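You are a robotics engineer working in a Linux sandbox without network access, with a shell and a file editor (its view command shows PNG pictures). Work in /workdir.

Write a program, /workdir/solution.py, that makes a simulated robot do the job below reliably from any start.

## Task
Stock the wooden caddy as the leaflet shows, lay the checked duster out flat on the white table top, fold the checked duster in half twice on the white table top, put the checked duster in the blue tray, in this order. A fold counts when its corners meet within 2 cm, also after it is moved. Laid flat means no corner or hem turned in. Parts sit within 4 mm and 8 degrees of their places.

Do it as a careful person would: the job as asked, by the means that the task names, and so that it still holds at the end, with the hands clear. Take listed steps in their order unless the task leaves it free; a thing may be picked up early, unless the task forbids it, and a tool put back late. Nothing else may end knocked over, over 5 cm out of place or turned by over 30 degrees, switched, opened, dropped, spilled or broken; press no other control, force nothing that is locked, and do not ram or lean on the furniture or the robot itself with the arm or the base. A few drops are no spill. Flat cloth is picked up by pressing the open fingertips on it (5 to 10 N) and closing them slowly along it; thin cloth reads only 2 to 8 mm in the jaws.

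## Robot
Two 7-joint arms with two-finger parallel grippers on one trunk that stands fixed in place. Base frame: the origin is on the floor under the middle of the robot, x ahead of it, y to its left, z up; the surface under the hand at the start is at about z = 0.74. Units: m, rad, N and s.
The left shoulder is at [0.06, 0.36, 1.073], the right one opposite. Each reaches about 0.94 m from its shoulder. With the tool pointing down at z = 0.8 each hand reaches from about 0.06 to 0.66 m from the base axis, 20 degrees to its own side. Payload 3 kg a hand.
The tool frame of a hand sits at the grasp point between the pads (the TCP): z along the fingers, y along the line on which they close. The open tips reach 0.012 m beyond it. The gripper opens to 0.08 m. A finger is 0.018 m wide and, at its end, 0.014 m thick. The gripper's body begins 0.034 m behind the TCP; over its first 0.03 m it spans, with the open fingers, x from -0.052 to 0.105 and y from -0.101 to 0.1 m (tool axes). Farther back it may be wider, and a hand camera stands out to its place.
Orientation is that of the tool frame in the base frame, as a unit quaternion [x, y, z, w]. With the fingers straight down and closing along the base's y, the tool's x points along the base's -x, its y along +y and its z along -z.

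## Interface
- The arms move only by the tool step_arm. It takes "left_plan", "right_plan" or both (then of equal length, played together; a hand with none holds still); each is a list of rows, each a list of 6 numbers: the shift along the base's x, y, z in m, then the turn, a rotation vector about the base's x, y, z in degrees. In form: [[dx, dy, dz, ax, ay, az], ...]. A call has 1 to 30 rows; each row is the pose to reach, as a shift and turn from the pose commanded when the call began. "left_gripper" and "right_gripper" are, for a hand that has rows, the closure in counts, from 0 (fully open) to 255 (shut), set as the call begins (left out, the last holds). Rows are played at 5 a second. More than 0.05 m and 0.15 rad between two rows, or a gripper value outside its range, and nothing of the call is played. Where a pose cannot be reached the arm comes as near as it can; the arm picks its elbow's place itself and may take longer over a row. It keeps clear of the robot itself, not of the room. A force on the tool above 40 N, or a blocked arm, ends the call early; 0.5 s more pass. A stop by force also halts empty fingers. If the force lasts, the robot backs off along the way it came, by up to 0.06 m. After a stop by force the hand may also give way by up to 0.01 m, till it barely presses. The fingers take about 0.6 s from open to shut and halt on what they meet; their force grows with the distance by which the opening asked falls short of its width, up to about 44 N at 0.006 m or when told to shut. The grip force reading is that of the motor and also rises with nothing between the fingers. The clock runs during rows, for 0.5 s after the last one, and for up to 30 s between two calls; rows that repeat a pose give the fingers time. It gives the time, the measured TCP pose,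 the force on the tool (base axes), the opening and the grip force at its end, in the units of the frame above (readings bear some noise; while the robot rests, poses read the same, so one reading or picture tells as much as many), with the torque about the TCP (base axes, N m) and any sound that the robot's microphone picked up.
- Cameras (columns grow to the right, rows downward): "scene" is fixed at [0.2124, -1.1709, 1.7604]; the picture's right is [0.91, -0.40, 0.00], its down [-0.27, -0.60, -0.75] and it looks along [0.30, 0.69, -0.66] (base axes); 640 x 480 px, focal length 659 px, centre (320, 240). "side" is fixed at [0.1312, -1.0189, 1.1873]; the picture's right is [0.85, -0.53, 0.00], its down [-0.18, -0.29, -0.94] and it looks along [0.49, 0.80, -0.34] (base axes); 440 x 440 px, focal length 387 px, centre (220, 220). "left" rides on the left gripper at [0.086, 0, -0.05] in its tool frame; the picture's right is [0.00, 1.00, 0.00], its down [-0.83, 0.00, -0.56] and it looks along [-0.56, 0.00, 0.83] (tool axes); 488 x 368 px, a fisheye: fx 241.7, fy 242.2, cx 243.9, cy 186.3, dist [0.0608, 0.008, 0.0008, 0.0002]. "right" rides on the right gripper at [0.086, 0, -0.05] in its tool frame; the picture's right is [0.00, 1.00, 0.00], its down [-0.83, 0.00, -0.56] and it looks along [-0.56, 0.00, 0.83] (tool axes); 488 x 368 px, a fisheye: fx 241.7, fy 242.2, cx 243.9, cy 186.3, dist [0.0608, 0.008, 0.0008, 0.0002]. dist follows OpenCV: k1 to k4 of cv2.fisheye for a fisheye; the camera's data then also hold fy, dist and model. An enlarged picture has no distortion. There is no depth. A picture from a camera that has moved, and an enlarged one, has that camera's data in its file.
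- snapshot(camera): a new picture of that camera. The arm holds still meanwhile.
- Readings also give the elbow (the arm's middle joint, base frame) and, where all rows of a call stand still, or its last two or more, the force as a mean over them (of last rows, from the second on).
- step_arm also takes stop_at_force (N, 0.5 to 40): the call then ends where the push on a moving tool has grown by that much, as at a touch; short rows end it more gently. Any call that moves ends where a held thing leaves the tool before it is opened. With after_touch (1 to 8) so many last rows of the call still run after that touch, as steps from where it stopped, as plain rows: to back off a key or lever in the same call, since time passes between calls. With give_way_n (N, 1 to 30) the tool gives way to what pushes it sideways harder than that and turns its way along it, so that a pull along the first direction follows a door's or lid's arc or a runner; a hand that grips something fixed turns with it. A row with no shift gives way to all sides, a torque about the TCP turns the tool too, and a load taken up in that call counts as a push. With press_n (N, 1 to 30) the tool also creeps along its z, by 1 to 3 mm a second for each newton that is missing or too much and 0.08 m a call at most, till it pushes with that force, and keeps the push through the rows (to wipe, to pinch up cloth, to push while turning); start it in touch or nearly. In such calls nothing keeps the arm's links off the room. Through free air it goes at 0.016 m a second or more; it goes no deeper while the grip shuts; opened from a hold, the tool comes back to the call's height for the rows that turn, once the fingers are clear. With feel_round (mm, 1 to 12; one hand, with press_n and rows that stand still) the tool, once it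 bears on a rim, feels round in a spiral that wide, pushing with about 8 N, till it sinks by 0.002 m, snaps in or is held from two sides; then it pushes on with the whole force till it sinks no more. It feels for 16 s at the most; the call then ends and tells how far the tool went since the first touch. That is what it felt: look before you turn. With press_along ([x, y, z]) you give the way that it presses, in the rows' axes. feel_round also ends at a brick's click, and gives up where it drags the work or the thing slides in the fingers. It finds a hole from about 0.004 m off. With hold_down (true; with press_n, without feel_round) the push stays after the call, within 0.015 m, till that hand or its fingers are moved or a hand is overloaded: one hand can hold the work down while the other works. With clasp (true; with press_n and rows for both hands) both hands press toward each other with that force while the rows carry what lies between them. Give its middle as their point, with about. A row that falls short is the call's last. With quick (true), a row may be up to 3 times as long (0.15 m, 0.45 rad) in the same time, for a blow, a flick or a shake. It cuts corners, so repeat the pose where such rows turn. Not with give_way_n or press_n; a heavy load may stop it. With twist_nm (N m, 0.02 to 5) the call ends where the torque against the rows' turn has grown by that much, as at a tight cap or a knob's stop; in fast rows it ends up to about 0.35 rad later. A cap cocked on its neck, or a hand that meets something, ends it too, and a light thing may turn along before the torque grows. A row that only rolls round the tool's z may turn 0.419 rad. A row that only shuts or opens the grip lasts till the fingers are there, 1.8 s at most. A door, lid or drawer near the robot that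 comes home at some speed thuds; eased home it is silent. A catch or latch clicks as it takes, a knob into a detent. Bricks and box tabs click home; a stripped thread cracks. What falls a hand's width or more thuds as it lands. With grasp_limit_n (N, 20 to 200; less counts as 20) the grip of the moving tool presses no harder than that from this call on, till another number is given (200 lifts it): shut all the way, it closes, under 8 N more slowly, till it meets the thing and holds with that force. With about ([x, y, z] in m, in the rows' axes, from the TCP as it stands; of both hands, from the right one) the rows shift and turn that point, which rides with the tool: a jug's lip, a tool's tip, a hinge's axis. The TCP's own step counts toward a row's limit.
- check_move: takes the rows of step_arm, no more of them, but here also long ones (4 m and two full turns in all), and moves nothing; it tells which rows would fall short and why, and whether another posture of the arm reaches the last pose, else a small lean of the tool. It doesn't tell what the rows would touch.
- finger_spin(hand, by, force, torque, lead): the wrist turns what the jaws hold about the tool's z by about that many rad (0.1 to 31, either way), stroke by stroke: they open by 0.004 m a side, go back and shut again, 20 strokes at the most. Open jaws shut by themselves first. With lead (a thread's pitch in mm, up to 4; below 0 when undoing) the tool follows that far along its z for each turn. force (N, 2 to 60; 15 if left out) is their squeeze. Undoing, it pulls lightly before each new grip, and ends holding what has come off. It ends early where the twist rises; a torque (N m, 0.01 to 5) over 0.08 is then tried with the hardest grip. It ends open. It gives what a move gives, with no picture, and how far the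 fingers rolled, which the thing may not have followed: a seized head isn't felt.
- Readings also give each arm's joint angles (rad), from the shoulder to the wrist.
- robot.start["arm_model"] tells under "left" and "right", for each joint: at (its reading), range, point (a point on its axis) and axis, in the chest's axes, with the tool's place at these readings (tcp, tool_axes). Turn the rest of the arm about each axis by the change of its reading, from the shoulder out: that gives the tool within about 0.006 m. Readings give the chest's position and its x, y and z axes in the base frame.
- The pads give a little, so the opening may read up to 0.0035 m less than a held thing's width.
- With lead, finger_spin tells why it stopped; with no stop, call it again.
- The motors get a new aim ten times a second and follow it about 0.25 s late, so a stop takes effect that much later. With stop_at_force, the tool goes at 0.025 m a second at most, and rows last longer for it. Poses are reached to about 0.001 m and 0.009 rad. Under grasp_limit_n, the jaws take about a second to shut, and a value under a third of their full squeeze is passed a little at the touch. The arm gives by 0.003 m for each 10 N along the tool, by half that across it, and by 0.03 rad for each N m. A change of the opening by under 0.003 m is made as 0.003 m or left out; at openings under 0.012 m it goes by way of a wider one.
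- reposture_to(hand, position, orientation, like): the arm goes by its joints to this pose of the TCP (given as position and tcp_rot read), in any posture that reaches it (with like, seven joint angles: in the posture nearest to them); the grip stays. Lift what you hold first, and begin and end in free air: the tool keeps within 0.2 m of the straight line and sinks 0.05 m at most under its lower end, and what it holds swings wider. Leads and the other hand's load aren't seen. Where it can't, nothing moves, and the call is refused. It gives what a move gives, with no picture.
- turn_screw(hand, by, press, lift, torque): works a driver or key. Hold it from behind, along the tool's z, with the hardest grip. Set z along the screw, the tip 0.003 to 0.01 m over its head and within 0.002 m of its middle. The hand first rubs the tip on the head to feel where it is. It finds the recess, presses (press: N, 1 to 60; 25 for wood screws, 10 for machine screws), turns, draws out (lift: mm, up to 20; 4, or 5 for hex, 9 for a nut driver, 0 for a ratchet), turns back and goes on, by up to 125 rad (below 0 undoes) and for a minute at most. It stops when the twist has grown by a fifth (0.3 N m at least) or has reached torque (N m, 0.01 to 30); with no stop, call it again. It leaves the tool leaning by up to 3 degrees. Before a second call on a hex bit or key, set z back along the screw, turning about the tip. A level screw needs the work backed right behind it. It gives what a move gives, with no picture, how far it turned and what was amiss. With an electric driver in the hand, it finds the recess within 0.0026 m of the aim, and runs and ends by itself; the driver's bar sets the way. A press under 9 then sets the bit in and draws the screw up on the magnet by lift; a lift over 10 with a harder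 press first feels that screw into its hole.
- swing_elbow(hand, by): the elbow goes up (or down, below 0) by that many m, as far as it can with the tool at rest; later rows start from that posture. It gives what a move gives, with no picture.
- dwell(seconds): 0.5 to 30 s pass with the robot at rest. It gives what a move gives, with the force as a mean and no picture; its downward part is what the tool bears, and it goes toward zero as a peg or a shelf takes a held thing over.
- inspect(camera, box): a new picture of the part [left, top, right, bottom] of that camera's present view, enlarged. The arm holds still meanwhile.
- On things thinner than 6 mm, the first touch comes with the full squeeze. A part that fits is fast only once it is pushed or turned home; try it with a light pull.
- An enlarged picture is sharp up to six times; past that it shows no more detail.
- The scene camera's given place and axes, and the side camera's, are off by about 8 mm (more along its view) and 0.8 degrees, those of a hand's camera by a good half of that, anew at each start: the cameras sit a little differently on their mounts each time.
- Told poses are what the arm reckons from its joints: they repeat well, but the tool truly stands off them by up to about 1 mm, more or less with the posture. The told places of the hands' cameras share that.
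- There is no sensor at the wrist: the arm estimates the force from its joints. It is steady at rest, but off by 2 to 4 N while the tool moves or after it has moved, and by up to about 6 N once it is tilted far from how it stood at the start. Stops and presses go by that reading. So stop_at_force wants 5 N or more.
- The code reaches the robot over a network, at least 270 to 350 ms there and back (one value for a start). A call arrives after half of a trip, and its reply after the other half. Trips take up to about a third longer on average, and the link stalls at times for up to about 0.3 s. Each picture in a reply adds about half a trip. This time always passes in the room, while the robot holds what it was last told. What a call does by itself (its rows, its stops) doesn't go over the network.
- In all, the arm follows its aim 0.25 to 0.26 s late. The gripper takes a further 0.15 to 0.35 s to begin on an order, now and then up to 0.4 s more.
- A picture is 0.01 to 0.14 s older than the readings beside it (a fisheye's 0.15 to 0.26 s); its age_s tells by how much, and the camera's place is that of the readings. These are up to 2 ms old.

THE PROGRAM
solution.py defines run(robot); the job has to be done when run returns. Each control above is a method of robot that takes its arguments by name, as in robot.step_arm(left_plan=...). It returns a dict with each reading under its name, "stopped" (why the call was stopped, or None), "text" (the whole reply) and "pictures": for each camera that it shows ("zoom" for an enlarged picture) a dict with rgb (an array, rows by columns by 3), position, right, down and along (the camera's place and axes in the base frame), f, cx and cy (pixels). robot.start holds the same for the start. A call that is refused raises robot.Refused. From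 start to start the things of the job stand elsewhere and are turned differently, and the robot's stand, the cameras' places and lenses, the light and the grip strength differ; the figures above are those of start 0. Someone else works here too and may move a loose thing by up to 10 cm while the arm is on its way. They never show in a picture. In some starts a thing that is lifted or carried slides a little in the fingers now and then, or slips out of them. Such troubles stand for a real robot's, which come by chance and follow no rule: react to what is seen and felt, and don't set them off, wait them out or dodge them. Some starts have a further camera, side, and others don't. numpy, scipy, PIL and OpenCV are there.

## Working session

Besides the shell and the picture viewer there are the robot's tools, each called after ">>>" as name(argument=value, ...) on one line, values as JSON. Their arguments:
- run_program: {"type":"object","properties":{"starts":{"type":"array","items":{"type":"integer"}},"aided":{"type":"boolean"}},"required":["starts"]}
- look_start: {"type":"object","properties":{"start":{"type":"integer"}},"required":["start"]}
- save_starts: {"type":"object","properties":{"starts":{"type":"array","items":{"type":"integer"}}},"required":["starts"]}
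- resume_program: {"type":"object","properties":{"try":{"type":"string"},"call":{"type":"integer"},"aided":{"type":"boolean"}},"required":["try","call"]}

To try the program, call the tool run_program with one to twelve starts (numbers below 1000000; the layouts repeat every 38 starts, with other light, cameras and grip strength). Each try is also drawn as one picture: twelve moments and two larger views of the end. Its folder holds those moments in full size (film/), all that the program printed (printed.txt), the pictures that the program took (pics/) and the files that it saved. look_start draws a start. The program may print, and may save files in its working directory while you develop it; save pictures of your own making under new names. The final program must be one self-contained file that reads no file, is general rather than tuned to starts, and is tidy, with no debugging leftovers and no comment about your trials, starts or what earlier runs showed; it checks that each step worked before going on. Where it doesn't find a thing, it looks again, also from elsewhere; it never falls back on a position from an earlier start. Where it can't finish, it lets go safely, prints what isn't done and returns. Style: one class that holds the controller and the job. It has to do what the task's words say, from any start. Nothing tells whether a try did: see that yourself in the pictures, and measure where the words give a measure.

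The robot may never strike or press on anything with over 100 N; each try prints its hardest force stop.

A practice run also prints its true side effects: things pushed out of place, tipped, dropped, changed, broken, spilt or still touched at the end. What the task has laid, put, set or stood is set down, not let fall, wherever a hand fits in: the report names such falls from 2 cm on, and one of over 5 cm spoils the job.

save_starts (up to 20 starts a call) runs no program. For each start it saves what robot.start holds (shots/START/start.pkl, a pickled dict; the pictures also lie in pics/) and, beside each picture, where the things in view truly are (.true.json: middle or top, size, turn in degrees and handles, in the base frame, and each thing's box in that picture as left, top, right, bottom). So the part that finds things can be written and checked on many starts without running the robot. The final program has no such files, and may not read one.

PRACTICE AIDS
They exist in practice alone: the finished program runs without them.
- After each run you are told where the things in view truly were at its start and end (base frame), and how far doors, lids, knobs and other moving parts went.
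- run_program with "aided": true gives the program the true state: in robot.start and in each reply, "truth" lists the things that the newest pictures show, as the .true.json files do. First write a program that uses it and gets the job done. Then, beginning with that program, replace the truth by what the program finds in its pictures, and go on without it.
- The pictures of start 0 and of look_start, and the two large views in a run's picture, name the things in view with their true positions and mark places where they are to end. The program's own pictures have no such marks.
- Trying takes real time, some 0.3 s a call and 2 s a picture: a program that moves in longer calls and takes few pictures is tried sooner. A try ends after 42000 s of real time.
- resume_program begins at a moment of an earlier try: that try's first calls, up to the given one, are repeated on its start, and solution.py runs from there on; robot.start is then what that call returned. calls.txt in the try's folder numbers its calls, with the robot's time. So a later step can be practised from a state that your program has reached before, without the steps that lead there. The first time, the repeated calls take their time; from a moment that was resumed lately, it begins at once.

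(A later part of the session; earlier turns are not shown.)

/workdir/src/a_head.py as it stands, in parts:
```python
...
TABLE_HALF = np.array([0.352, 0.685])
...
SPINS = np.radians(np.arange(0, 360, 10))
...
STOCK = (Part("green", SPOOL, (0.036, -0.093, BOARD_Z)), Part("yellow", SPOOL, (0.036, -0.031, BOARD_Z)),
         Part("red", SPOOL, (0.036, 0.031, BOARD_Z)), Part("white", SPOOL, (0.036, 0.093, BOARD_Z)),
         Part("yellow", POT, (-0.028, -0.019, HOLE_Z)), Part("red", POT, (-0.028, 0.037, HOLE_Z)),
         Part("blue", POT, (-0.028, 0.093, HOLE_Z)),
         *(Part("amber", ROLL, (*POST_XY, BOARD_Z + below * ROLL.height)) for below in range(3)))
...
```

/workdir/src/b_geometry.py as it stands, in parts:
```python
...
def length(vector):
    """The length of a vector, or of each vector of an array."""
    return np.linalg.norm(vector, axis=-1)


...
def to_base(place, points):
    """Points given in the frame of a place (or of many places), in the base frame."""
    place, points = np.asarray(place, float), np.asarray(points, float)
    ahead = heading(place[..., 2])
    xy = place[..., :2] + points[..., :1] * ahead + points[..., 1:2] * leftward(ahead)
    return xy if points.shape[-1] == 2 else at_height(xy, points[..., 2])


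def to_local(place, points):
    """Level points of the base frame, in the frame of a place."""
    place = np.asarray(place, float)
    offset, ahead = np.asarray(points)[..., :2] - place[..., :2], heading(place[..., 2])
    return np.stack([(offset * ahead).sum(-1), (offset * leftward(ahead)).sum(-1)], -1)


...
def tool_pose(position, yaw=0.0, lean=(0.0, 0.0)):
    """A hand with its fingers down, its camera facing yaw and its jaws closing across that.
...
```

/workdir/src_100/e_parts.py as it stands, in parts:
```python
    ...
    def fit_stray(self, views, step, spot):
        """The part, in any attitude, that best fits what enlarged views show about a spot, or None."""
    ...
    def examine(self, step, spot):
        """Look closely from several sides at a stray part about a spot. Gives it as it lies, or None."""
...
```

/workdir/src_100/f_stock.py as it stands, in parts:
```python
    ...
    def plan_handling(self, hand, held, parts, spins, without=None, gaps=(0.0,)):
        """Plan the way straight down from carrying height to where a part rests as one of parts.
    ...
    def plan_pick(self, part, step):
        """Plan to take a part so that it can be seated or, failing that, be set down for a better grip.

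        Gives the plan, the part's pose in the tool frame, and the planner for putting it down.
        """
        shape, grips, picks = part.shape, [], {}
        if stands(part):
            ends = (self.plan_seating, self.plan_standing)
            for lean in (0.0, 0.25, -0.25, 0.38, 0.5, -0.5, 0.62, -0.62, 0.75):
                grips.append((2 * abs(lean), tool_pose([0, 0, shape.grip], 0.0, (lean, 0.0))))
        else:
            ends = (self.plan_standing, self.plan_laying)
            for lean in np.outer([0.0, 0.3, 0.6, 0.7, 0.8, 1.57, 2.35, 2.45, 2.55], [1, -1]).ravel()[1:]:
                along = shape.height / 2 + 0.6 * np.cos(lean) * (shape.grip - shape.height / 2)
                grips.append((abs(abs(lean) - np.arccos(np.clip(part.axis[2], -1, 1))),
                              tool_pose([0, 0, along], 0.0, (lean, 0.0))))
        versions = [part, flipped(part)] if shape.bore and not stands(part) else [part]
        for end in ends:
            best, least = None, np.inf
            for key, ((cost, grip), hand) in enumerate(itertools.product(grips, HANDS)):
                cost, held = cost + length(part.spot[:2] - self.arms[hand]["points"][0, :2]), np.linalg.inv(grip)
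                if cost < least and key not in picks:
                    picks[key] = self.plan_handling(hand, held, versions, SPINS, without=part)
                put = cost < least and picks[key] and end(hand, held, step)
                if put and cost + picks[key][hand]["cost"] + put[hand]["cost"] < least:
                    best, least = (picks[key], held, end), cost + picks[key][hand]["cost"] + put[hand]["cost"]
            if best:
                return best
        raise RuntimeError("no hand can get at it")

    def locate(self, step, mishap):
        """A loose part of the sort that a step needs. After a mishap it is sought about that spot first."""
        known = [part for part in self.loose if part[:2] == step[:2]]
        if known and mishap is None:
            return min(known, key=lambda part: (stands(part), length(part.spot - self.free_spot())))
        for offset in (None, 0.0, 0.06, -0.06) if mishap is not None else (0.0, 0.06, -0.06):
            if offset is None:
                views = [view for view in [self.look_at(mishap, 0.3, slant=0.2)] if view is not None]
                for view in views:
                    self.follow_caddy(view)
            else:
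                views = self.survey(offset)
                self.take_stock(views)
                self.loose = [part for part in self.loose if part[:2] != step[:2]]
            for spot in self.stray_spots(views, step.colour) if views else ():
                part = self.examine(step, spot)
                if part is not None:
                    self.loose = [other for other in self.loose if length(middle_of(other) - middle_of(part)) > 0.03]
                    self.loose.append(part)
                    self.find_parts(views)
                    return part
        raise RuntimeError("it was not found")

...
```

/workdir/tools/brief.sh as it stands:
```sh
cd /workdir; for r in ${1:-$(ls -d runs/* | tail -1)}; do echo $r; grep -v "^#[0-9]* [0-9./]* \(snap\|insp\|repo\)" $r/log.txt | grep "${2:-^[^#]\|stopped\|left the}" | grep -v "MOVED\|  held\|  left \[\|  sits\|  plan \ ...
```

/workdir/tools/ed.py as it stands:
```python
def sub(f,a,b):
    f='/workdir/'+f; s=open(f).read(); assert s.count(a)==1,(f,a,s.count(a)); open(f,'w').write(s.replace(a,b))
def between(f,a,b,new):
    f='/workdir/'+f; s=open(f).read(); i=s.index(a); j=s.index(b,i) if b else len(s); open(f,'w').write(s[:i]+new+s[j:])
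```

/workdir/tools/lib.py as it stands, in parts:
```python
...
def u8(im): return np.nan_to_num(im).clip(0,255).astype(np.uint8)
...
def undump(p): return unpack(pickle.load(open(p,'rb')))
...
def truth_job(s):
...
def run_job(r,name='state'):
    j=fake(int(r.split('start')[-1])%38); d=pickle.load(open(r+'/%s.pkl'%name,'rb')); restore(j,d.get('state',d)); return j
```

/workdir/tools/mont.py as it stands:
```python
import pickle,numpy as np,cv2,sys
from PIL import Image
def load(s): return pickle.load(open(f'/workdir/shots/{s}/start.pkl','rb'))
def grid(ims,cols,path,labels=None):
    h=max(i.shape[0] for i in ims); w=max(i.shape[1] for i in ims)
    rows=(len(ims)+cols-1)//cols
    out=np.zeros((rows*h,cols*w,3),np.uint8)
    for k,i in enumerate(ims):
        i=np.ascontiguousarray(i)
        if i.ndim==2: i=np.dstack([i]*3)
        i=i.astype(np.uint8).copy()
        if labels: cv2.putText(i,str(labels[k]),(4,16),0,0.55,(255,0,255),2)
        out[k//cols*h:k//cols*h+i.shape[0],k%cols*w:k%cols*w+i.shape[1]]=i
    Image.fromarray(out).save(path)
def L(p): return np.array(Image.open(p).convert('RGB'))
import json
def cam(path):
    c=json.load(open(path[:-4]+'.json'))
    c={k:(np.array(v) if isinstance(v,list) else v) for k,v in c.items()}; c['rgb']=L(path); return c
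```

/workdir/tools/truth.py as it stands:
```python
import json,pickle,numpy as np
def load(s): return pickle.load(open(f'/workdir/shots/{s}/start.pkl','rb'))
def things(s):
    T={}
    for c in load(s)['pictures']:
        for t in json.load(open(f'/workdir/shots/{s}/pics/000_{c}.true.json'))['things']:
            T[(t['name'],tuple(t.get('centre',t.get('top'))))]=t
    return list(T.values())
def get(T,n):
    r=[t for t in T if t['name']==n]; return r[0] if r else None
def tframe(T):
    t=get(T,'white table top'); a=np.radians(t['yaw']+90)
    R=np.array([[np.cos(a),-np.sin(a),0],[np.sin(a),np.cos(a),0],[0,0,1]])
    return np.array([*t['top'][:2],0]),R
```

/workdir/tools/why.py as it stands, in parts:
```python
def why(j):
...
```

```bash
cd /workdir; cat src/e_parts.py
```

```text
    # ------------------------------------------------------------ seeing the caddy and its parts

    def caddy_obstacles(self, without=None):
        """The caddy, the parts and the crumpled duster, which yields about the part left out, as obstacles.

        Till the caddy is found, the whole table counts as that high.
        """
        if self.caddy is None:
            return [block(self.table, TABLE_HALF, POST_Z)]
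        heap = np.array(self.heap)
        for cloth in heap if without is not None else ():
            cloth[5] -= max(without.shape.radius + 0.012 - side_gap(cloth, middle_of(without)), 0)
        return [block(self.caddy, BOARD_HALF, BOARD_Z),
                block([*to_base(self.caddy, POST_XY), 0.0], (0, 0), POST_Z, POST_RADIUS),
                *(block([*to_base(self.caddy, part.spot)[:2], 0.0], (0, 0), PEG_Z, PEG_RADIUS)
                  for part in STOCK if part.shape is SPOOL),
                *(block_of(part) for part in self.loose + self.in_caddy() if part is not without), *heap]

    def in_caddy(self):
        """The parts that are seated, with their spots in the base frame."""
        return [part._replace(spot=to_base(self.caddy, part.spot)) for part in self.seated]

    def find_caddy(self, views, places):
        """Find the caddy by its pattern of colours, searching from places. Tells whether it was seen."""
        marks = {"amber": [at_height(grid([-0.06, 0.0, 0.06], [-0.118, -0.06, 0.005, 0.063, 0.118]), BOARD_Z)]}
        for part in STOCK[:-3]:
            z = part.spot[2] + part.shape.height if part in self.seated else (part.spot[2] + BOARD_Z) / 2
            marks.setdefault(part.colour, []).append(circle([*part.spot[:2], z], 0.016 if part.shape.bore else 0.006, 6))
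        layers = [(view, tint(view["image"], colour), np.vstack(points))
                  for colour, points in marks.items() for view in views if colour != "white"]

        def likeness(places, _):
            found = np.hstack([sample(view, to_base(places[:, None], points), image) for view, image, points in layers])
            return np.nansum(found, 1, keepdims=True) / np.maximum(np.isfinite(found).sum(1, keepdims=True), 35)

        place, marks = best_place(likeness, places, 0.016, 0.003, BOARD_HALF[1])
        self.contrast = marks
        if marks[0] > 0.5:
            self.caddy = place
        return marks[0] > 0.5

    def fit_caddy(self, view):
        """The caddy's exact pose in a view, or None if it is not seen about where it stood."""
        outline = along_sides(at_height(rectangle(BOARD_HALF), BOARD_Z))
        strokes = [np.stack([outline[:-4], outline[4:]], 1), rim([*POST_XY, POST_Z], POST_RADIUS - 0.0025, 20)]
        for part in STOCK[:-3]:
            if part in self.seated:
                strokes.append(rim(np.add(part.spot, [0, 0, part.shape.height]), part.shape.radius))
            elif part.shape is SPOOL:
                strokes.append(rim(part.spot, DISC_RADIUS))
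            else:
                strokes += [rim([*part.spot[:2], BOARD_Z], HOLE_RADIUS), rim([DOT_X, part.spot[1], BOARD_Z], DOT_RADIUS)]
        start = upright([*self.caddy[:2], 0.0], self.caddy[2])
        pose, share = fit_edges(view, np.vstack(strokes), start, (0.005, 0.005, 0, 0, 0, 0.05))
        self.share = share
        if share < 0.35:
            return None
        self.caddy = np.array([*pose[:2, 3], bearing(pose[:2, 0])])
        return pose

    def find_heap(self, views):
        """Find the crumpled duster, as the largest patch of reddish checks, and keep it as an obstacle."""
        spots = level_grid(self.table, 0.78, 0.004, TABLE_Z + 0.02)
        votes = []
        for view in views:
            vote = sample(view, spots, reddish(view["image"]) * ~self.on_leaflet(view))
            votes.append(np.where(unit(view["frame"][:3, 3] - spots)[..., 2] > 0.65, vote - 0.4, np.nan))
        checks = (np.nansum(votes, 0) > 0) & within(self.table, TABLE_HALF, spots) & ~within(self.caddy, BOARD_HALF, spots)
        patches, count = ndimage.label(ndimage.binary_closing(checks, iterations=2))
        if count:
            patch = np.float32(spots[patches == 1 + np.bincount(patches.ravel())[1:].argmax(), :2])
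            self.duster, way = line_through(patch)
            self.heap = [block([*middle, np.radians(turn)], np.array(sides) / 2 - 0.01, HEAP_Z, 0.016)
                         for middle, sides, turn in map(cv2.minAreaRect, np.array_split(patch[np.argsort(patch @ way)], 4))]

    def accounted_for(self, view, colour):
        """The pixels of a view where things already known may show a colour."""
        hulls = [hull_of(part) for part in self.loose + self.in_caddy() if colour in (part.colour, "white")]
        for part in STOCK:
            if part.colour == colour and part.shape is not ROLL:
                radius = DISC_RADIUS if part.shape is SPOOL else HOLE_RADIUS
                hulls.append(circle(to_base(self.caddy, [*part.spot[:2], BOARD_Z]), radius + 0.002))
            if part[:2] == (colour, POT):
                hulls.append(circle(to_base(self.caddy, [DOT_X, part.spot[1], BOARD_Z]), DOT_RADIUS + 0.002))
        if colour == "amber":
            hulls += [hull_of_block(wood) for wood in self.caddy_obstacles()[:6]]
        if colour == "blue":
            hulls.append(hull_of_block(block(self.tray, TRAY_HALF, TABLE_Z + TRAY_HEIGHT), 0.005))
        if colour in ("red", "white"):
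            hulls += map(hull_of_block, self.heap)
        beyond_table = colour in ("blue", "white") and ~within(self.table, TABLE_HALF - 0.006, ground(view))
        return covered(view, hulls) | beyond_table

    def on_leaflet(self, view):
        """The pixels of a view that the leaflet takes up."""
        return covered(view, [] if self.leaflet is None else [to_base(self.leaflet, along_sides(self.leaflet_card()))])

    def part_marks(self, view, raster, colour, shape):
        """How well a view bears out that a part's top lies at each point of a 2 mm raster; NaN if it cannot tell."""
        share = tint(view["image"], colour) * (colour == "white" or ~self.accounted_for(view, colour))
        layers = np.dstack([share, view["image"].max(-1), self.on_leaflet(view)])
        share, value, on_card = np.moveaxis(np.nan_to_num(sample(view, raster, layers), nan=-1.0), -1, 0)
        usable = (value >= 0) & (unit(view["frame"][:3, 3] - raster)[..., 2] > 0.55)
        if self.leaflet is not None:
            usable &= (on_card <= 0) | (to_local(self.leaflet, raster)[..., 0] < 0.01)
        radius, bore = shape.radius / 0.002, shape.bore / 0.002
        face = (bore + 1 if bore else -1, radius - 1)
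        light = np.maximum(ring_mean(value, *face), 1)
        if colour == "white":
            beyond = np.clip((ring_mean(value, radius + 1, radius + 3) / light - 0.8) / 0.3, 0, 1)
        else:
            beyond = ring_mean(share, radius + 1, radius + 3)
        if shape is SPOOL:
            middle = np.clip(1.5 * ring_mean(value, -1, bore - 1) / light - 0.6, 0, 1)
        else:
            middle = ring_mean(share, -1, bore - 1) if bore else np.abs(ring_mean(value, -1, 2) / light - 1)
        usable = ring_mean(np.float32(usable), -1, radius + 2) > 0.98
        usable &= within(self.table, TABLE_HALF - 0.005, raster) & ~within(self.caddy, BOARD_HALF, raster)
        return np.where(usable, ring_mean(share, *face) - 0.6 * beyond - 1.2 * middle, np.nan)

    def find_parts(self, views):
        """Bring the list of standing parts up to date, as far as views show the table."""
        eyes = np.array([view["frame"][:3, 3] for view in views])
        reach = 1.4 * (eyes[:, 2:] - TABLE_Z) + 0.02
        low = np.clip((to_local(self.table, eyes) - reach).min(0), -TABLE_HALF - 0.05, TABLE_HALF - 0.1)
        high = np.clip((to_local(self.table, eyes) + reach).max(0), low + 0.1, TABLE_HALF + 0.03)
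        spots = to_base(self.table, np.stack(np.meshgrid(*map(np.arange, low, high, (0.002, 0.002))), -1))
        for colour, shape in dict.fromkeys(part[:2] for part in STOCK):
            before = [part for part in self.loose if part[:2] == (colour, shape) and stands(part)]
            self.loose = [part for part in self.loose if part[:2] != (colour, shape) or not stands(part)]
            wanted = self.missing(colour, shape)
            if wanted <= 0:
                continue
            raster = at_height(spots, TABLE_Z + shape.height)
            marks = np.array([self.part_marks(view, raster, colour, shape) for view in views])
            weights = length(eyes[:, None, None] - raster) ** -6 * np.isfinite(marks)
            marks, seen = np.nansum(marks * weights, 0) / (weights.sum(0) + 1e-9), spots[weights.any(0)]
            found = []
            while len(found) < wanted and marks.max() > 0.6:
                peak = np.unravel_index(marks.argmax(), marks.shape)
                pose, _ = self.fit_part(views[weights[(..., *peak)].argmax()], shape,
                                        upright(at_height(spots[peak], TABLE_Z)), (0.003, 0.003, 0, 0, 0, 0))
                self.marks = getattr(self, "marks", []) + [round(float(marks.max()), 2)]
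                found.append(Part(colour, shape, pose[:3, 3]))
                marks[length(spots - spots[peak]) < 1.8 * shape.radius] = 0
            found += [part for part in before if (length(seen - part.spot[:2]) < 0.008).sum() < 45
                      and all(length(part.spot - new.spot) > 0.03 for new in found)]
            self.loose += found[:wanted]

    def missing(self, colour, shape):
        """How many parts of a sort are neither seated nor known to be anywhere else."""
        wanted, known = ([part[:2] for part in parts].count((colour, shape)) for parts in (STOCK, self.seated + self.loose))
        return wanted - known

    @staticmethod
    def fit_part(view, shape, pose, freedom, reaches=(4, 2.5, 2)):
        """The exact pose of a part whose foot is about at pose, and how well its edges bear that out."""
        eye = transform(np.linalg.inv(pose), view["frame"][:3, 3])
        foot = rim([0, 0, shape.rims[0][1]], shape.rims[0][0], 90)
        strokes = [foot[unit(foot[:, 0, :2]) @ eye[:2] > shape.radius + 0.3 * length(eye[:2])],
                   rim([0, 0, shape.height], shape.radius, 60)]
        strokes += [rim([0, 0, shape.height], shape.bore, 20)] if shape.bore else []
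        return fit_edges(view, np.vstack(strokes), pose, freedom, reaches)

    def stray_signs(self, view, colour):
        """From 0 to 1 for each pixel: whether it shows a thing of a colour that is not accounted for.

        A white spool is told from the table by its ridges.
        """
        image, known = view["image"], self.accounted_for(view, colour)
        signs = np.nan_to_num(tint(image, colour))
        if colour == "amber":
            known &= covered(view, map(hull_of, self.loose + self.in_caddy())) | (image[..., 2] > 0.38 * image[..., 0])
        if colour == "white":
            grey = np.log(view["whole"].mean(-1) + 20)
            detail = np.abs(cv2.GaussianBlur(grey, (0, 0), 0.6) - cv2.GaussianBlur(grey, (0, 0), 1.5))
            neutral = np.ptp(image, axis=-1) < 0.16 * image.max(-1) + 6
            edges = np.uint8((detail > 0.02) & ndimage.minimum_filter(neutral & ~known, 7))
            backdrop = covered(view, [to_base(place, along_sides(at_height(rectangle(half - 0.004), z)))
                                      for place, half, z in ((self.caddy, BOARD_HALF, BOARD_Z),
                                                             (self.tray, TRAY_HALF - 0.008, TABLE_Z))])
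            signs = np.float32((cv2.morphologyEx(edges, cv2.MORPH_CLOSE, disc(6)) > 0) | (backdrop & neutral))
        return signs * ~(known | ndimage.maximum_filter(self.on_leaflet(view), round(0.035 * view["focal"][0])))

    def stray_spots(self, views, colour):
        """The likeliest spots of a thing of a colour that is not accounted for, the best first."""
        spots = level_grid(self.table, 0.78, 0.004, TABLE_Z + 0.028)
        signs = []
        for view in views:
            layers = np.dstack([self.stray_signs(view, colour), view["image"][..., 0]])
            sign, seen = np.moveaxis(sample(view, spots, layers), -1, 0)
            signs.append(np.where(np.isfinite(seen) & (unit(view["frame"][:3, 3] - spots)[..., 2] > 0.6), sign, np.nan))
        marks = ring_mean(np.nansum(signs, 0) / np.maximum(np.isfinite(signs).sum(0), 1), -1, 5)
        marks *= within(self.table, TABLE_HALF, spots)
        found = []
        while len(found) < 2 and marks.max() > 0.25:
            found.append(spots[np.unravel_index(marks.argmax(), marks.shape)])
            print("  stray spot", found[-1], marks.max())
            marks[length(spots - found[-1]) < 0.05] = 0
        return found

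    def silhouette(self, view, colour, spot):
        """An enlarged view at a quarter of its size: 1 on the stray part about a spot, -1 off it, else about 0."""
        signs = ndimage.binary_opening(self.stray_signs(view, colour) > 0.5, iterations=10)
        blobs, count = ndimage.label(ndimage.maximum_filter(signs, 80))
        inside = np.zeros(signs.shape, np.uint8)
        if count:
            signs &= blobs == np.bincount(blobs[signs]).argmax()
            cv2.fillConvexPoly(inside, cv2.convexHull(cv2.findNonZero(np.uint8(signs))), 1)
        in_front = [hull_of_block(thing) for thing in self.caddy_obstacles()[1:]
                    if length(thing[:2] - view["frame"][:2, 3]) < length(spot[:2] - view["frame"][:2, 3])]
        unsure = covered(view, in_front) | self.on_leaflet(view) | np.isnan(view["image"][..., 0])
        layer = np.where(inside, 1.0, np.where(unsure | self.accounted_for(view, colour), -0.05, -1.0))
        return cv2.resize(layer, None, fx=0.25, fy=0.25, interpolation=cv2.INTER_AREA)

    def fit_stray(self, views, step, spot):
        """The part, in any attitude, that best fits what enlarged views show about a spot, or None."""
        if step.colour == "white":
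            match, layers = ridge_match, [edge_ways(view["image"]) for view in views]
        else:
            match, layers = outline_match, [self.silhouette(view, step.colour, spot) for view in views]

        def parts(guesses):
            axis = unit(guesses[..., 3:])
            return Part(step.colour, step.shape, guesses[..., :3] - axis * step.shape.height / 2, axis)

        chance = np.random.default_rng(0)
        axes = [(0, 0, 1), (0, 0, -1), *circle([0, 0, 0], 1, 12), *circle([0, 0, 1], 1, 6), *circle([0, 0, -1], 1, 6)]
        guesses = np.hstack([np.tile(spot, (len(axes), 1)), 0.03 * unit(axes)])
        for spread in np.geomspace(0.008, 0.0003, 30):
            trials = guesses[:, None] + spread * chance.normal(size=(len(guesses), 20, 6)) * (np.arange(20) > 0)[:, None]
            marks = match(views, layers, parts(np.concatenate(trials))).reshape(len(guesses), -1)
            order = np.argsort(-marks.max(1))[:max(len(guesses) - 1, 4)]
            guesses = trials[order, marks.argmax(1)[order]]
        part = parts(guesses[0])
        print("  stray", middle_of(part), part.axis, marks.max(1)[order])
        if marks.max() < 0.65 or hull_of(part, 0.0)[:, 2].min() < TABLE_Z - 0.008:
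            return None
        return flipped(part) if step.shape.bore and part.axis[2] < 0 else part

    def examine(self, step, spot):
        """Look closely from several sides at a stray part about a spot. Gives it as it lies, or None."""
        outward, views = bearing(spot[:2]), []
        for turn, slant in ((0.0, 0.15), (-1.1, 0.7), (0.9, 0.7)):
            view = self.look_at(spot, 0.21, yaw=outward + turn, slant=slant)
            if view is not None:
                views.append(self.enlarge(view, spot, 0.06))
        self.note_stray(views, step, spot)
        part = self.fit_stray(views, step, spot) if len(views) > 1 else None
        if part is None or hull_of(part, 0.0)[:, 2].min() > TABLE_Z + 0.0035 or 0.15 < abs(part.axis[2]) < 0.98:
            return part
        axis = unit(part.axis * ([0, 0, 1] if abs(part.axis[2]) > 0.5 else [1, 1, 0]))
        middle = at_height(middle_of(part), TABLE_Z + (part.shape.height / 2 if axis[2] else part.shape.radius))
        return part._replace(spot=middle - axis * part.shape.height / 2, axis=axis)
```

```bash
cd /workdir/tools && cat > t154.py <<'EOF'
from lib import *
ims=[]
p=undump('/workdir/runs/094_start154/stray2.pkl')
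for v in p['views']: ims.append(cv2.resize(u8(v['whole']),(400,400)))
for s in (163,177):
    f=sorted(glob.glob('/workdir/runs/094_start%d/pics/*_left.png'%s))[-2:]
    for g in f[-1:]: ims.append(cv2.resize(L(g),(400,400)))
    g=sorted(glob.glob('/workdir/runs/094_start%d/film/*.png'%s))[-1]; ims.append(cv2.resize(L(g),(400,400)))
    j=run_job('/workdir/runs/094_start%d'%s); E=np.array([*to_base(j.table,[-TABLE_HALF[0],0]),j.table[2]])
    print(s,'caddy',to_local(E,j.caddy),j.caddy[2]-E[2],'leaf',to_local(E,j.leaflet),[(q.colour,q.shape.name,to_local(E,q.spot).round(3).tolist(),round(length(q.spot[:2]-[0.06,0.36]),2)) for q in j.loose],'L',to_local(E,[0.06,0.36]))
while len(ims)%4: ims.append(ims[0]*0)
cv2.imwrite('/workdir/view/a.png',np.vstack([np.hstack(ims[i:i+4]) for i in range(0,len(ims),4)])[...,::-1])
EOF
python3 t154.py
```

```text
163 caddy [0.2932 0.4011] -0.015522037622079876 leaf [0.4638 0.3352] [('yellow', 'pot', [0.429, 0.591], np.float64(0.89)), ('red', 'pot', [0.121, 0.102], np.float64(0.63)), ('blue', 'pot', [0.158, 0.519], np.float64(0.61)), ('amber', 'tape roll', [0.184, 0.64], np.float64(0.67)), ('amber', 'tape roll', [0.052, 0.518], np.float64(0.51)), ('amber', 'tape roll', [0.307, 0.625], np.float64(0.78))] L [-0.4376  0.3911]
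177 caddy [0.2963 0.4392] -0.031585872942952065 leaf [0.4804 0.3973] [('amber', 'tape roll', [0.286, 0.628], np.float64(0.75))] L [-0.4044  0.3437]
```

View /workdir/view/a.png

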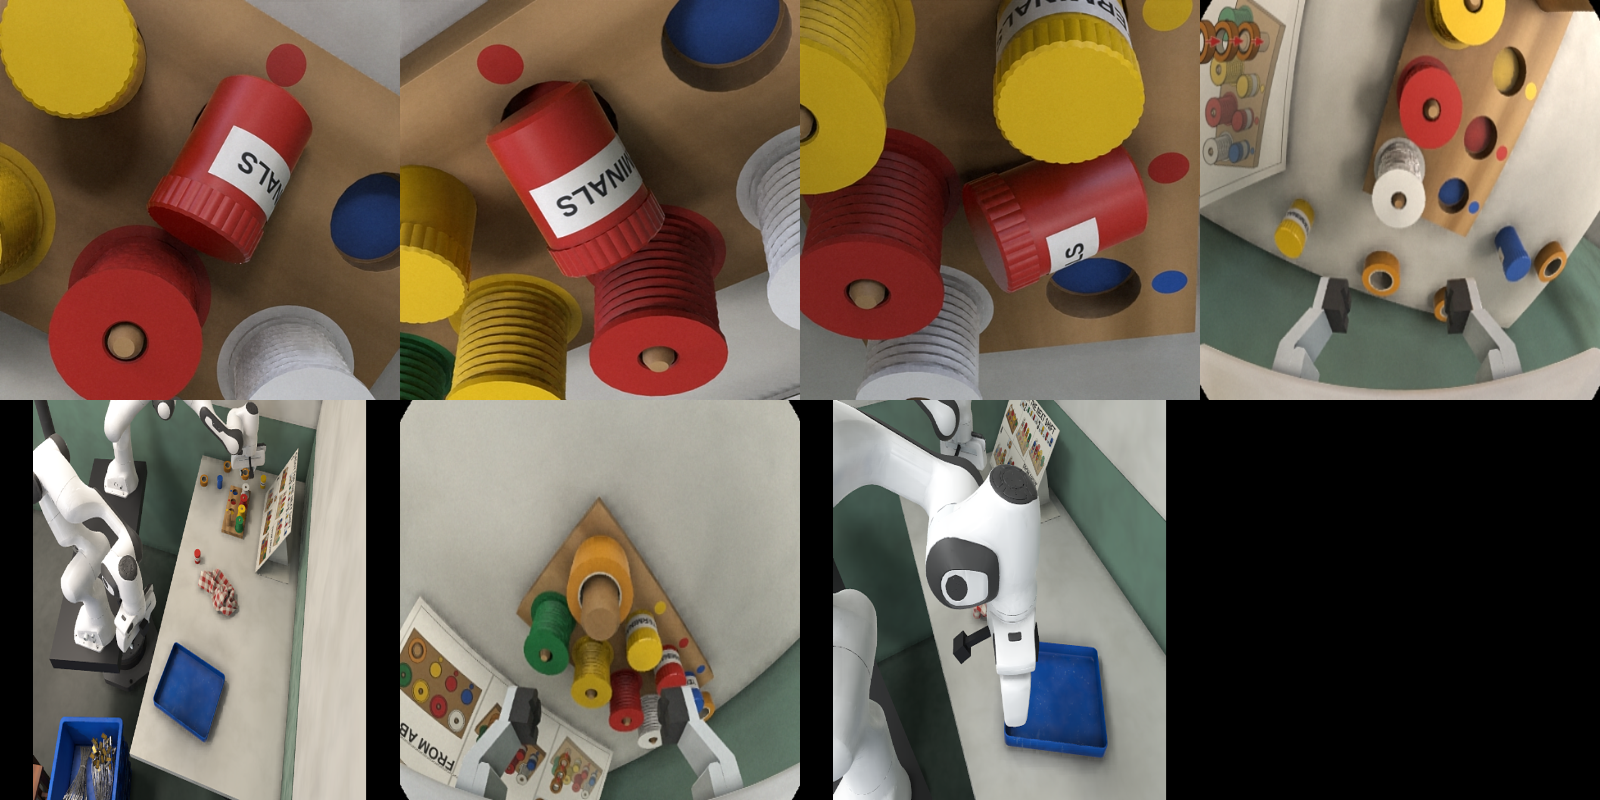

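```bash
cd /workdir/tools && cat > t163.py <<'EOF'
from lib import *
exec(open('why.py').read())
for s in (163,177):
    j=run_job('/workdir/runs/094_start%d'%s); why(j)
    part=j.loose[0]; step=STOCK[len(j.seated)]
    T=TR.things(s%38); t=TR.get(T,'white table top'); t0=np.array([*t.get('centre',t.get('top'))[:2],np.radians(t['yaw']+90)])
    print(s,to_local(t0,part.spot),to_local(j.table,part.spot),t)
    for lean in (0,0.25,-0.25,0.38,-0.38,0.5,-0.5,0.62,-0.62,0.75,-0.75,0.9):
        held=np.linalg.inv(tool_pose([0,0,part.shape.grip],0.0,(lean,0.0))); print(lean,end=' ')
        j.plan_handling('left',held,[part],SPINS,without=part)
EOF
python3 t163.py | sed 's/np.int64//g'; grep -n "WALL_GAP" ../src/*.py; sed -n 130,252p ../src/d_see.py
```

```text
163 [0.0824 0.5885] [0.0771 0.591 ] {'name': 'white table top', 'top': [0.756, -0.18, 0.74], 'size': [1.345, 0.68], 'yaw': -101.0}
0    why False left reach stops at 0/4 [0.95 0.38 0.88]
0.25    why False left reach stops at 0/4 [0.95 0.38 0.88]
-0.25    why False left reach stops at 0/4 [0.95 0.38 0.88]
0.38    why False left reach stops at 0/4 [0.95 0.38 0.88]
-0.38    why False left reach stops at 0/4 [0.95 0.38 0.88]
0.5    why False left reach stops at 0/4 [0.95 0.38 0.88]
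-0.5    why False left reach stops at 0/4 [0.95 0.38 0.88]
0.62    why False left reach stops at 2/4 [0.95 0.38 0.81]
-0.62    why False left reach stops at 2/4 [0.95 0.38 0.81]
0.75    why False left reach stops at 3/4 [0.95 0.38 0.78]
-0.75    why False left reach stops at 3/4 [0.95 0.38 0.78]
0.9    why False left reach stops at 3/4 [0.95 0.38 0.78]
177 [-0.0688  0.6247] [-0.0656  0.628 ] {'name': 'white table top', 'top': [0.705, -0.161, 0.74], 'size': [1.345, 0.68], 'yaw': -105.0}
0    why False left able 97 ok 0 best -0.021 at 0/4 obs ((1), (26)) -0.021
0.25    why False left able 77 ok 0 best -0.007 at 3/4 obs ((26), (23)) -0.007
-0.25    why False left able 79 ok 0 best -0.014 at 0/4 obs ((1), (23)) -0.014
0.38    why False left able 68 ok 0 best -0.007 at 3/4 obs ((23), (8)) -0.007
-0.38    why False left able 62 ok 0 best -0.008 at 0/4 obs ((1), (16)) -0.008
0.5    why False left able 63 ok 0 best -0.007 at 3/4 obs ((26), (23)) -0.007
-0.5    why False left able 56 ok 0 best -0.002 at 0/4 obs ((1), (23)) -0.002
0.62    why False left able 59 ok 0 best -0.014 at 0/4 obs ((1), (16)) -0.014
-0.62    why False left able 54 ok 0 best 0.001 at 3/4 obs ((23), (22)) 0.001
0.75    why False left able 55 ok 0 best -0.013 at 3/4 obs ((33), (23)) -0.012
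-0.75    why False left able 55 ok 0 best -0.002 at 3/4 obs ((23), (22)) -0.002
0.9    why False left able 43 ok 0 best -0.029 at 3/4 obs ((33), (23)) -0.028
../src/a_head.py:26:WALL_GAP = 0.0
../src/c_control.py:239:        found = [block([*to_base(self.table, way * (TABLE_HALF + WALL_GAP + 2)), self.table[2]], (2, 2), 3.0)
            if plan is not None:
                self.take_up(plan)
                views.append(self.look(hand))
        self.saved[hand] = (views, centre)
        if len(views) < 4 or self.fit_mount(hand, views, self.track_features(views, centre)) > 0.004:
            self.mount[hand] = np.eye(4)
            return False
        return True

    @staticmethod
    def fit_outline(views, feature, corners, places, step, finest=0.005):
        """The place at which a flat shape stands out best from its surroundings in a feature.

        The search begins at places, about step apart. Gives the place and each side's contrast.
        """
        images = [feature(view["image"]) for view in views]
        sides = np.roll(corners, -1, 0) - corners
        edge = corners[:, None] + np.linspace(0.05, 0.95, 12)[:, None] * sides[:, None]
        inward = unit(np.roll(sides, -1, 0))[:, None]

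        def contrast(places, blur):
            inner, outer = (to_base(places[:, None, None], edge + way * blur * inward) for way in (1, -1))
            steps = np.array([sample(view, inner, image) - sample(view, outer, image)
                              for view, image in zip(views, images)])
            return np.nansum(np.clip(steps / 0.4, -1, 1), (0, 3)) / (np.isfinite(steps).sum((0, 3)) + 4)

        return best_place(contrast, places, step, finest, length(corners[:, :2]).max())

    def find_table(self, views, finest):
        """Find the table as the largest light area. Tells whether its edges bear that out."""
        step = 0.01
        raster = level_grid((0.7, 0.0), 1.5, step, TABLE_Z)
        light = [np.clip(4 * (lightness(sample(view, raster)) - 4.4), -2, 1) for view in views]
        votes = np.nan_to_num(np.fmin.reduce(light), nan=0.1).astype(np.float32)
        middle, size = (len(raster) - 1) / 2, tuple(np.round(2 * TABLE_HALF / step).astype(int).tolist())
        guesses = []
        for yaw in np.arange(-0.9, 0.9, 0.03):
            turned = cv2.warpAffine(votes, cv2.getRotationMatrix2D((middle, middle), np.degrees(yaw), 1), votes.shape)
            _, score, _, spot = cv2.minMaxLoc(cv2.blur(turned, size), np.uint8(length(raster - raster.mean((0, 1))) < 0.7))
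            guesses.append((score, *to_base((0.7, 0.0, yaw), step * (np.array(spot) - middle)), yaw))
        places = max(guesses)[1:] + grid(*[np.linspace(-0.06, 0.06, 7)] * 3)
        top = at_height(rectangle(TABLE_HALF), TABLE_Z)
        self.table, contrast = self.fit_outline(views, lightness, top, places, 0.03, finest)
        self.contrast = contrast
        return max(contrast[0], contrast[2]) > 0.15 and contrast[1] + contrast[3] > 0.5

    @staticmethod
    def leaflet_card():
        """The corners of the leaflet's leaning card, in the frame of its foot."""
        return at_height(rectangle((LEAFLET_SETBACK / 2, LEAFLET_HALF_WIDTH)) + [LEAFLET_SETBACK / 2, 0],
                         TABLE_Z + LEAFLET_HEIGHT * np.array([1, 0, 0, 1]))

    def find_leaflet(self, views):
        """Find the leaflet; if it is not made out, all the back of the table is avoided."""
        places = self.on_table(np.arange(0.04, 0.18, 0.015), np.arange(-0.5, 0.5, 0.015), np.arange(-0.3, 0.31, 0.075))
        place, contrast = self.fit_outline(views, lightness, self.leaflet_card(), places, 0.012)
        self.contrast = contrast
        self.leaflet = place if contrast.sum() > 0.5 else None

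    def find_tray(self, views):
        """Find the tray by its rim. Tells whether it was seen."""
        rim = at_height(rectangle(TRAY_HALF), TABLE_Z + TRAY_HEIGHT)
        places = self.on_table(np.arange(-0.27, 0.28, 0.03), np.arange(-0.6, 0.61, 0.03), np.arange(-1.5, 1.6, 0.2))
        place, contrast = self.fit_outline(views, blueness, rim, places, 0.03)
        self.contrast = contrast
        if contrast.sum() > 1:
            self.tray = place
        return contrast.sum() > 1

    def on_table(self, depths, widths, yaws):
        """A raster of places given in the table's frame, in the base frame."""
        return to_base(self.table, grid(depths, widths, yaws)) + [0, 0, self.table[2]]

    def busiest_spot(self, hand, views):
        """The spot in easy reach of a hand about which the views show the most coloured detail."""
        raster = level_grid(self.table, 0.75, 0.005, TABLE_Z + 0.02)
        local = to_local(self.table, raster)
        inside = (np.abs(local) < TABLE_HALF - 0.03).all(-1) & (local[..., 0] < 0.05)
        detail = []
        for view in views:
            picture = sample(view, raster)
            warmth = np.maximum(picture[..., 0] - picture[..., 2], 0)
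            detail.append(np.nan_to_num(np.hypot(*np.gradient(warmth)), nan=-1.0))
        busy = ndimage.gaussian_filter(np.clip(np.max(detail, 0), 0, 30) * inside, 14)
        distance = length(raster[..., :2] - self.arms[hand]["points"][0, :2])
        ease = np.exp(-((distance - 0.52) / 0.2) ** 2) * (local[..., 1] < TABLE_HALF[1] - 0.3) * (local[..., 0] < -0.1)
        return raster[np.unravel_index(np.argmax(busy * ease), busy.shape)][:2]

    def survey(self, offset=0.0):
        """Views from above of the whole front of the table; an offset gives other viewpoints."""
        views = [self.look_at(to_base(self.table, [-0.12 + offset, along - abs(offset)]), 0.36, margin=0.04)
                 for along in (-0.38, -0.05, 0.22, 0.48)]
        return [view for view in views if view is not None]

    def take_stock(self, views):
        """Find the tray, the caddy and the loose parts in views of the whole table."""
        self.find_tray(views)
        self.find_caddy(views, self.on_table(np.arange(-0.28, 0.2, 0.02), np.arange(-0.6, 0.6, 0.02),
                                             np.arange(0, 2 * np.pi, 0.2)))
        if self.tray is None or self.caddy is None:
            raise RuntimeError("the tray or the caddy was not found")
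        self.fit_caddy(min(views, key=lambda view: length(view["frame"][:2, 3] - self.caddy[:2])))
        self.find_heap(views)
        self.find_parts(views)

    def get_bearings(self):
        """Find the furniture, calibrate the hand cameras and find the things of the job."""
        views = [self.view_of(picture, camera) for camera, picture in self.robot.start["pictures"].items()]
        if not self.find_table(views, 0.02):
            raise RuntimeError("the table was not found")
        for hand in HANDS:
            self.park(hand)
        self.gains.clear()
        for hand in HANDS:
            self.calibrate(hand, self.busiest_spot(hand, [view for view in views if view["camera"] in HANDS]))
        for offset in (0.0, 0.05, -0.05):
            overview = self.saved["survey"] = self.survey(offset)
            self.find_table(overview, 0.004)
            self.find_leaflet(overview + [self.look("scene")])
            with suppress(RuntimeError):
                self.take_stock(overview)
                return
        raise RuntimeError("the tray or the caddy was not found")
```

```bash
cd /workdir && grep -H "^WALL_GAP\|^TABLE_HALF" runs/*/solution.py | awk -F: '{split($1,a,"/"); if($2!=last[substr($2,1,4)]){print a[2],$2; last[substr($2,1,4)]=$2}}'; ls runs | grep -E "start(11|25|49|63|87|101|125|139)$"; ls tools | tr '\n' ' '
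```

```text
017_start0 TABLE_HALF = np.array([0.34, 0.6725])
017_start0 WALL_GAP = 0.012
019_start0 TABLE_HALF = np.array([0.352, 0.685])
019_start0 WALL_GAP = 0.0
brief.sh build.sh chain.py choose.py close.sh corn.py corn2.py dry.py dust.py ed.py edge.py f2stat.py feas.py feas2.py feas3.py feas4.py fing.py hem.py hem2.py hist.py ks.py last.sh layouts.py lg.sh lib.py mis.py mont.py outl.py pz.py ridge.py seq.py show.py spikes.py spikes2.py sq.py stages.py stand.py states.py strays.py sub.py t10.py t154.py t163.py t175.py t4.py truth.py use.sh white.py why.py zm.py zs.py 
```

```bash
cd /workdir && cat > /tmp/e6.py <<'EOF'
exec(open('tools/ed.py').read())
f='src/f_stock.py'
sub(f,'''            for lean in (0.0, 0.25, -0.25, 0.38, 0.5, -0.5, 0.62, -0.62, 0.75):
                grips.append((2 * abs(lean), tool_pose([0, 0, shape.grip], 0.0, (lean, 0.0))))''',
'''            for lean in (0.0, 0.25, -0.25, 0.38, 0.5, -0.5, 0.62, -0.62, 0.75):
                grips.append((2 * abs(lean), tool_pose([0, 0, shape.grip], 0.0, (lean, 0.0))))
            for lean in np.outer([0.15, 0.32, 0.44, 0.56, 0.69, 0.86], [1, -1]).ravel():
                grips.append((2 + 2 * abs(lean), tool_pose([-0.006 * lean, 0, shape.grip + 0.002], 0.0, (lean, 0.0))))''')
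sub(f,"part = self.examine(step, spot)","part = self.examine(step, spot, 0.5 if offset else 0.65)")
f='src/e_parts.py'
sub(f,'''    def fit_stray(self, views, step, spot):
        """The part, in any attitude, that best fits what enlarged views show about a spot, or None."""''','''    def fit_stray(self, views, step, spot, least):
        """The part, in any attitude, that best fits what enlarged views show about a spot; None if by less than least."""''')
sub(f,"marks.max() < 0.65 or","marks.max() < least or")
sub(f,"def examine(self, step, spot):","def examine(self, step, spot, least):")
sub(f,"self.fit_stray(views, step, spot) if","self.fit_stray(views, step, spot, least) if")
EOF
python3 /tmp/e6.py; cat > tools/feas5.py <<'EOF'
from lib import *
import sys
def one(s):
    out=['%2d'%s]
    j=truth_job(s); j.table=np.r_[to_base(j.table,[0,-0.006]),j.table[2]]; t0=time.time()
    for step in STOCK:
        part=j.locate(step,None)
        try:
            p,held,end=j.plan_pick(part,step); out+=['%s%d%s'%(next(iter(p))[0],np.degrees(np.arccos(-held[2,2])),'' if end==j.plan_seating else '*')]
        except RuntimeError: out+=['XX']
        j.loose=[q for q in j.loose if q is not part]; j.seated.append(step)
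    print(*out,'%.0fs'%(time.time()-t0),flush=True)
for s in map(int,sys.argv[1:]): one(s)
EOF
cd tools; export OMP_NUM_THREADS=1; (python3 feas5.py $(seq 0 18) > /tmp/a.txt & python3 feas5.py $(seq 19 37) > /tmp/b.txt; wait); cat /tmp/a.txt /tmp/b.txt
```

```text
 0 l0 l0 l0 l0 l14 l0 l0 l0 l0 l14 6s
 1 l0 l0 l0 l0 l21 l0 l0 l0 l0 l14 6s
 2 l0 l0 l14 l0 l0 l0 l0 l0 l0 l0 4s
 3 l0 l0 l0 l0 l0 l14 l0 l0 l0 l0 5s
 4 l0 l0 l0 l0 l14 l0 l0 l0 l0 l21 6s
 5 l0 l0 l0 l14 l28 l0 l0 l0 l14 l0 6s
 6 l0 l0 l14 l14 l28 l0 l0 l0 l35 l28 6s
 7 l0 l0 l21 l0 l0 l0 l0 l0 l0 l14 7s
 8 l14 l14 l14 l14 l14 l0 l0 l0 l14 l21 6s
 9 l32 l0 l0 l0 l0 l0 l0 l0 l0 l0 6s
10 r0 r14 r39 l0* r0 r14 r42 r0 l21 l32 13s
11 l0 l0 l14 l0 XX l0 l0 l0 l14 l21 6s
12 l0 l0 l0 l0 l0 l0 l0 l0 l0 l21 6s
13 l0 l0 l14 l14 l14 l0 l0 l0 l0 l0 5s
14 l0 l0 l0 l0 l35 l0 l0 l0 l14 l14 6s
15 l0 l0 l0 l0 l14 l0 l0 l0 l14 l14 5s
16 l0 l0 l14 l0 l28 l0 l0 l0 l14 l28 7s
17 l0 l0 l0 l0 l0 l0 l0 l0 l0 l0 6s
18 l0 l0 l14 l14 l0 l0 l0 l0 l0 l0 5s
19 l14 l0 l0 l28 l0 l0 l0 l0 l0 l0 5s
20 l0 l0 l14 l21 l14 l0 l0 l0 l0 l14 7s
21 l14 l0 l0 l0 l14 l0 l0 l0 l0 l14 5s
22 l14 l14 l14 l14 l21 l0 l0 l0 l14 l21 7s
23 l21 l0 l0 r0 l0 l0 l0 l0 l0 l14 6s
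24 l0 l0 l0 l14 l14 l0 l14 l0 l0 l0 6s
25 l0 l0 l14 l0 l0 l0 l14 l0 l0 XX 6s
26 l0 l0 l14 l14 l14 l0 l0 l0 l0 l0 5s
27 l0 l0 l28 l0 l0 l14 l0 l0 l0 l0 5s
28 l14 l0 l0 l0 l0 l0 l0 l0 l14 l14 5s
29 l0 l0 l0 l14 l21 l0 l0 l0 l0 l0 7s
30 l0 l0 l0 l0 l0 l0 l0 l0 l0 l0 6s
31 l0 l0 l0 l0 l21 l0 l0 l14 l14 l14 8s
32 l0 l0 l0 l14 l21 l0 l0 l0 l0 l0 5s
33 l14 l0 l0 l0 l0 l14 l0 l0 l0 l0 5s
34 l0 l0 l14 l14 l0 l14 l0 l14 l0 l0 6s
35 l0 l0 l0 l14 l35 l0 l0 l0 l0 l0 5s
36 l0 l0 l0 l14 l0 l0 l14 l0 l0 l14 7s
37 l14 l14 l28 l0 l0 l0 l0 l0 l0 l0 7s
```

```bash
cd /workdir/tools && cat > t163.py <<'EOF'
from lib import *
exec(open('why.py').read())
for s,k in ((11,4),(25,9)):
  for early in (0,1):
    j=truth_job(s); j.table=np.r_[to_base(j.table,[0,-0.006]),j.table[2]]
    for step in STOCK[:k]:
        part=j.locate(step,None); j.loose=[q for q in j.loose if q is not part]; j.seated.append(step)
    part=j.locate(STOCK[k],None); why(j); print(s,early,to_local(j.table,part.spot),part.spot)
    if early: j.seated=[]
    if early and s==11: continue
    for lean in ((0.62,0.69,-0.69,0.75,-0.75,0.8,-0.8,0.86,-0.86,0.95,-0.95) if s==11 else (0.25,0.38,0.5,-0.5,0.62,-0.62,-0.69,0.75,-0.75)):
        held=np.linalg.inv(tool_pose([-0.006*lean,0,part.shape.grip+0.002],0.0,(lean,0.0))); print(lean,end=' ')
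        j.plan_handling('left',held,[part],SPINS,without=part)
EOF
python3 t163.py | sed 's/np.int64//g'
```

```text
11 0 [0.085  0.5961] [0.952 0.383 0.74 ]
0.62    why False left reach stops at 2/4 [0.95 0.38 0.81]
0.69    why False left reach stops at 3/4 [0.95 0.38 0.78]
-0.69    why False left reach stops at 3/4 [0.96 0.38 0.78]
0.75    why False left able 1 ok 0 best -0.005 at 0/4 obs ((1), (16)) -0.005
-0.75    why False left able 1 ok 0 best -0.005 at 0/4 obs ((1), (8)) -0.005
0.8    why True left able 5 ok 2 best 0.003 at 3/4 obs ((14), (23)) 0.003
-0.8    why True left able 4 ok 2 best 0.007 at 0/4 obs ((1), (8)) 0.007
0.86    why False left able 10 ok 0 best -0.002 at 3/4 obs ((29), (23)) -0.001
-0.86    why False left able 8 ok 0 best 0.002 at 3/4 obs ((19), (25)) 0.002
0.95    why False left able 9 ok 0 best -0.011 at 3/4 obs ((29), (23)) -0.010
-0.95    why False left able 6 ok 0 best -0.004 at 0/4 obs ((1), (8)) -0.004
11 1 [0.085  0.5961] [0.952 0.383 0.74 ]
25 0 [-0.068   0.6307] [0.801 0.46  0.74 ]
0.25    why False left able 75 ok 0 best -0.005 at 3/4 obs ((23), (23)) -0.005
0.38    why False left able 68 ok 0 best -0.002 at 3/4 obs ((23), (23)) -0.002
0.5    why False left able 63 ok 0 best -0.001 at 3/4 obs ((14), (23)) -0.001
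-0.5    why False left able 56 ok 0 best -0.010 at 0/4 obs ((1), (23)) -0.010
0.62    why False left able 59 ok 0 best -0.014 at 3/4 obs ((14), (23)) -0.014
-0.62    why False left able 54 ok 0 best -0.009 at 3/4 obs ((23), (22)) -0.009
-0.69    why False left able 51 ok 0 best -0.010 at 3/4 obs ((23), (22)) -0.010
0.75    why False left able 54 ok 0 best -0.014 at 3/4 obs ((23), (8)) -0.014
-0.75    why False left able 54 ok 0 best -0.010 at 3/4 obs ((23), (22)) -0.010
25 1 [-0.068   0.6307] [0.801 0.46  0.74 ]
0.25    why True left able 75 ok 9 best 0.011 at 3/4 obs ((20), (1)) 0.011
0.38    why True left able 68 ok 12 best 0.011 at 3/4 obs ((20), (1)) 0.011
0.5    why False left able 63 ok 0 best -0.001 at 3/4 obs ((14), (23)) -0.001
-0.5    why False left able 56 ok 0 best -0.002 at 0/4 obs ((1), (23)) -0.002
0.62    why False left able 59 ok 0 best -0.014 at 0/4 obs ((1), (16)) -0.014
-0.62    why True left able 54 ok 9 best 0.005 at 0/4 obs ((1), (23)) 0.005
-0.69    why True left able 51 ok 3 best 0.004 at 3/4 obs ((19), (20)) 0.004
0.75    why False left able 54 ok 0 best -0.011 at 3/4 obs ((1), (16)) -0.010
-0.75    why False left able 54 ok 0 best -0.002 at 3/4 obs ((19), (20)) -0.002
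```

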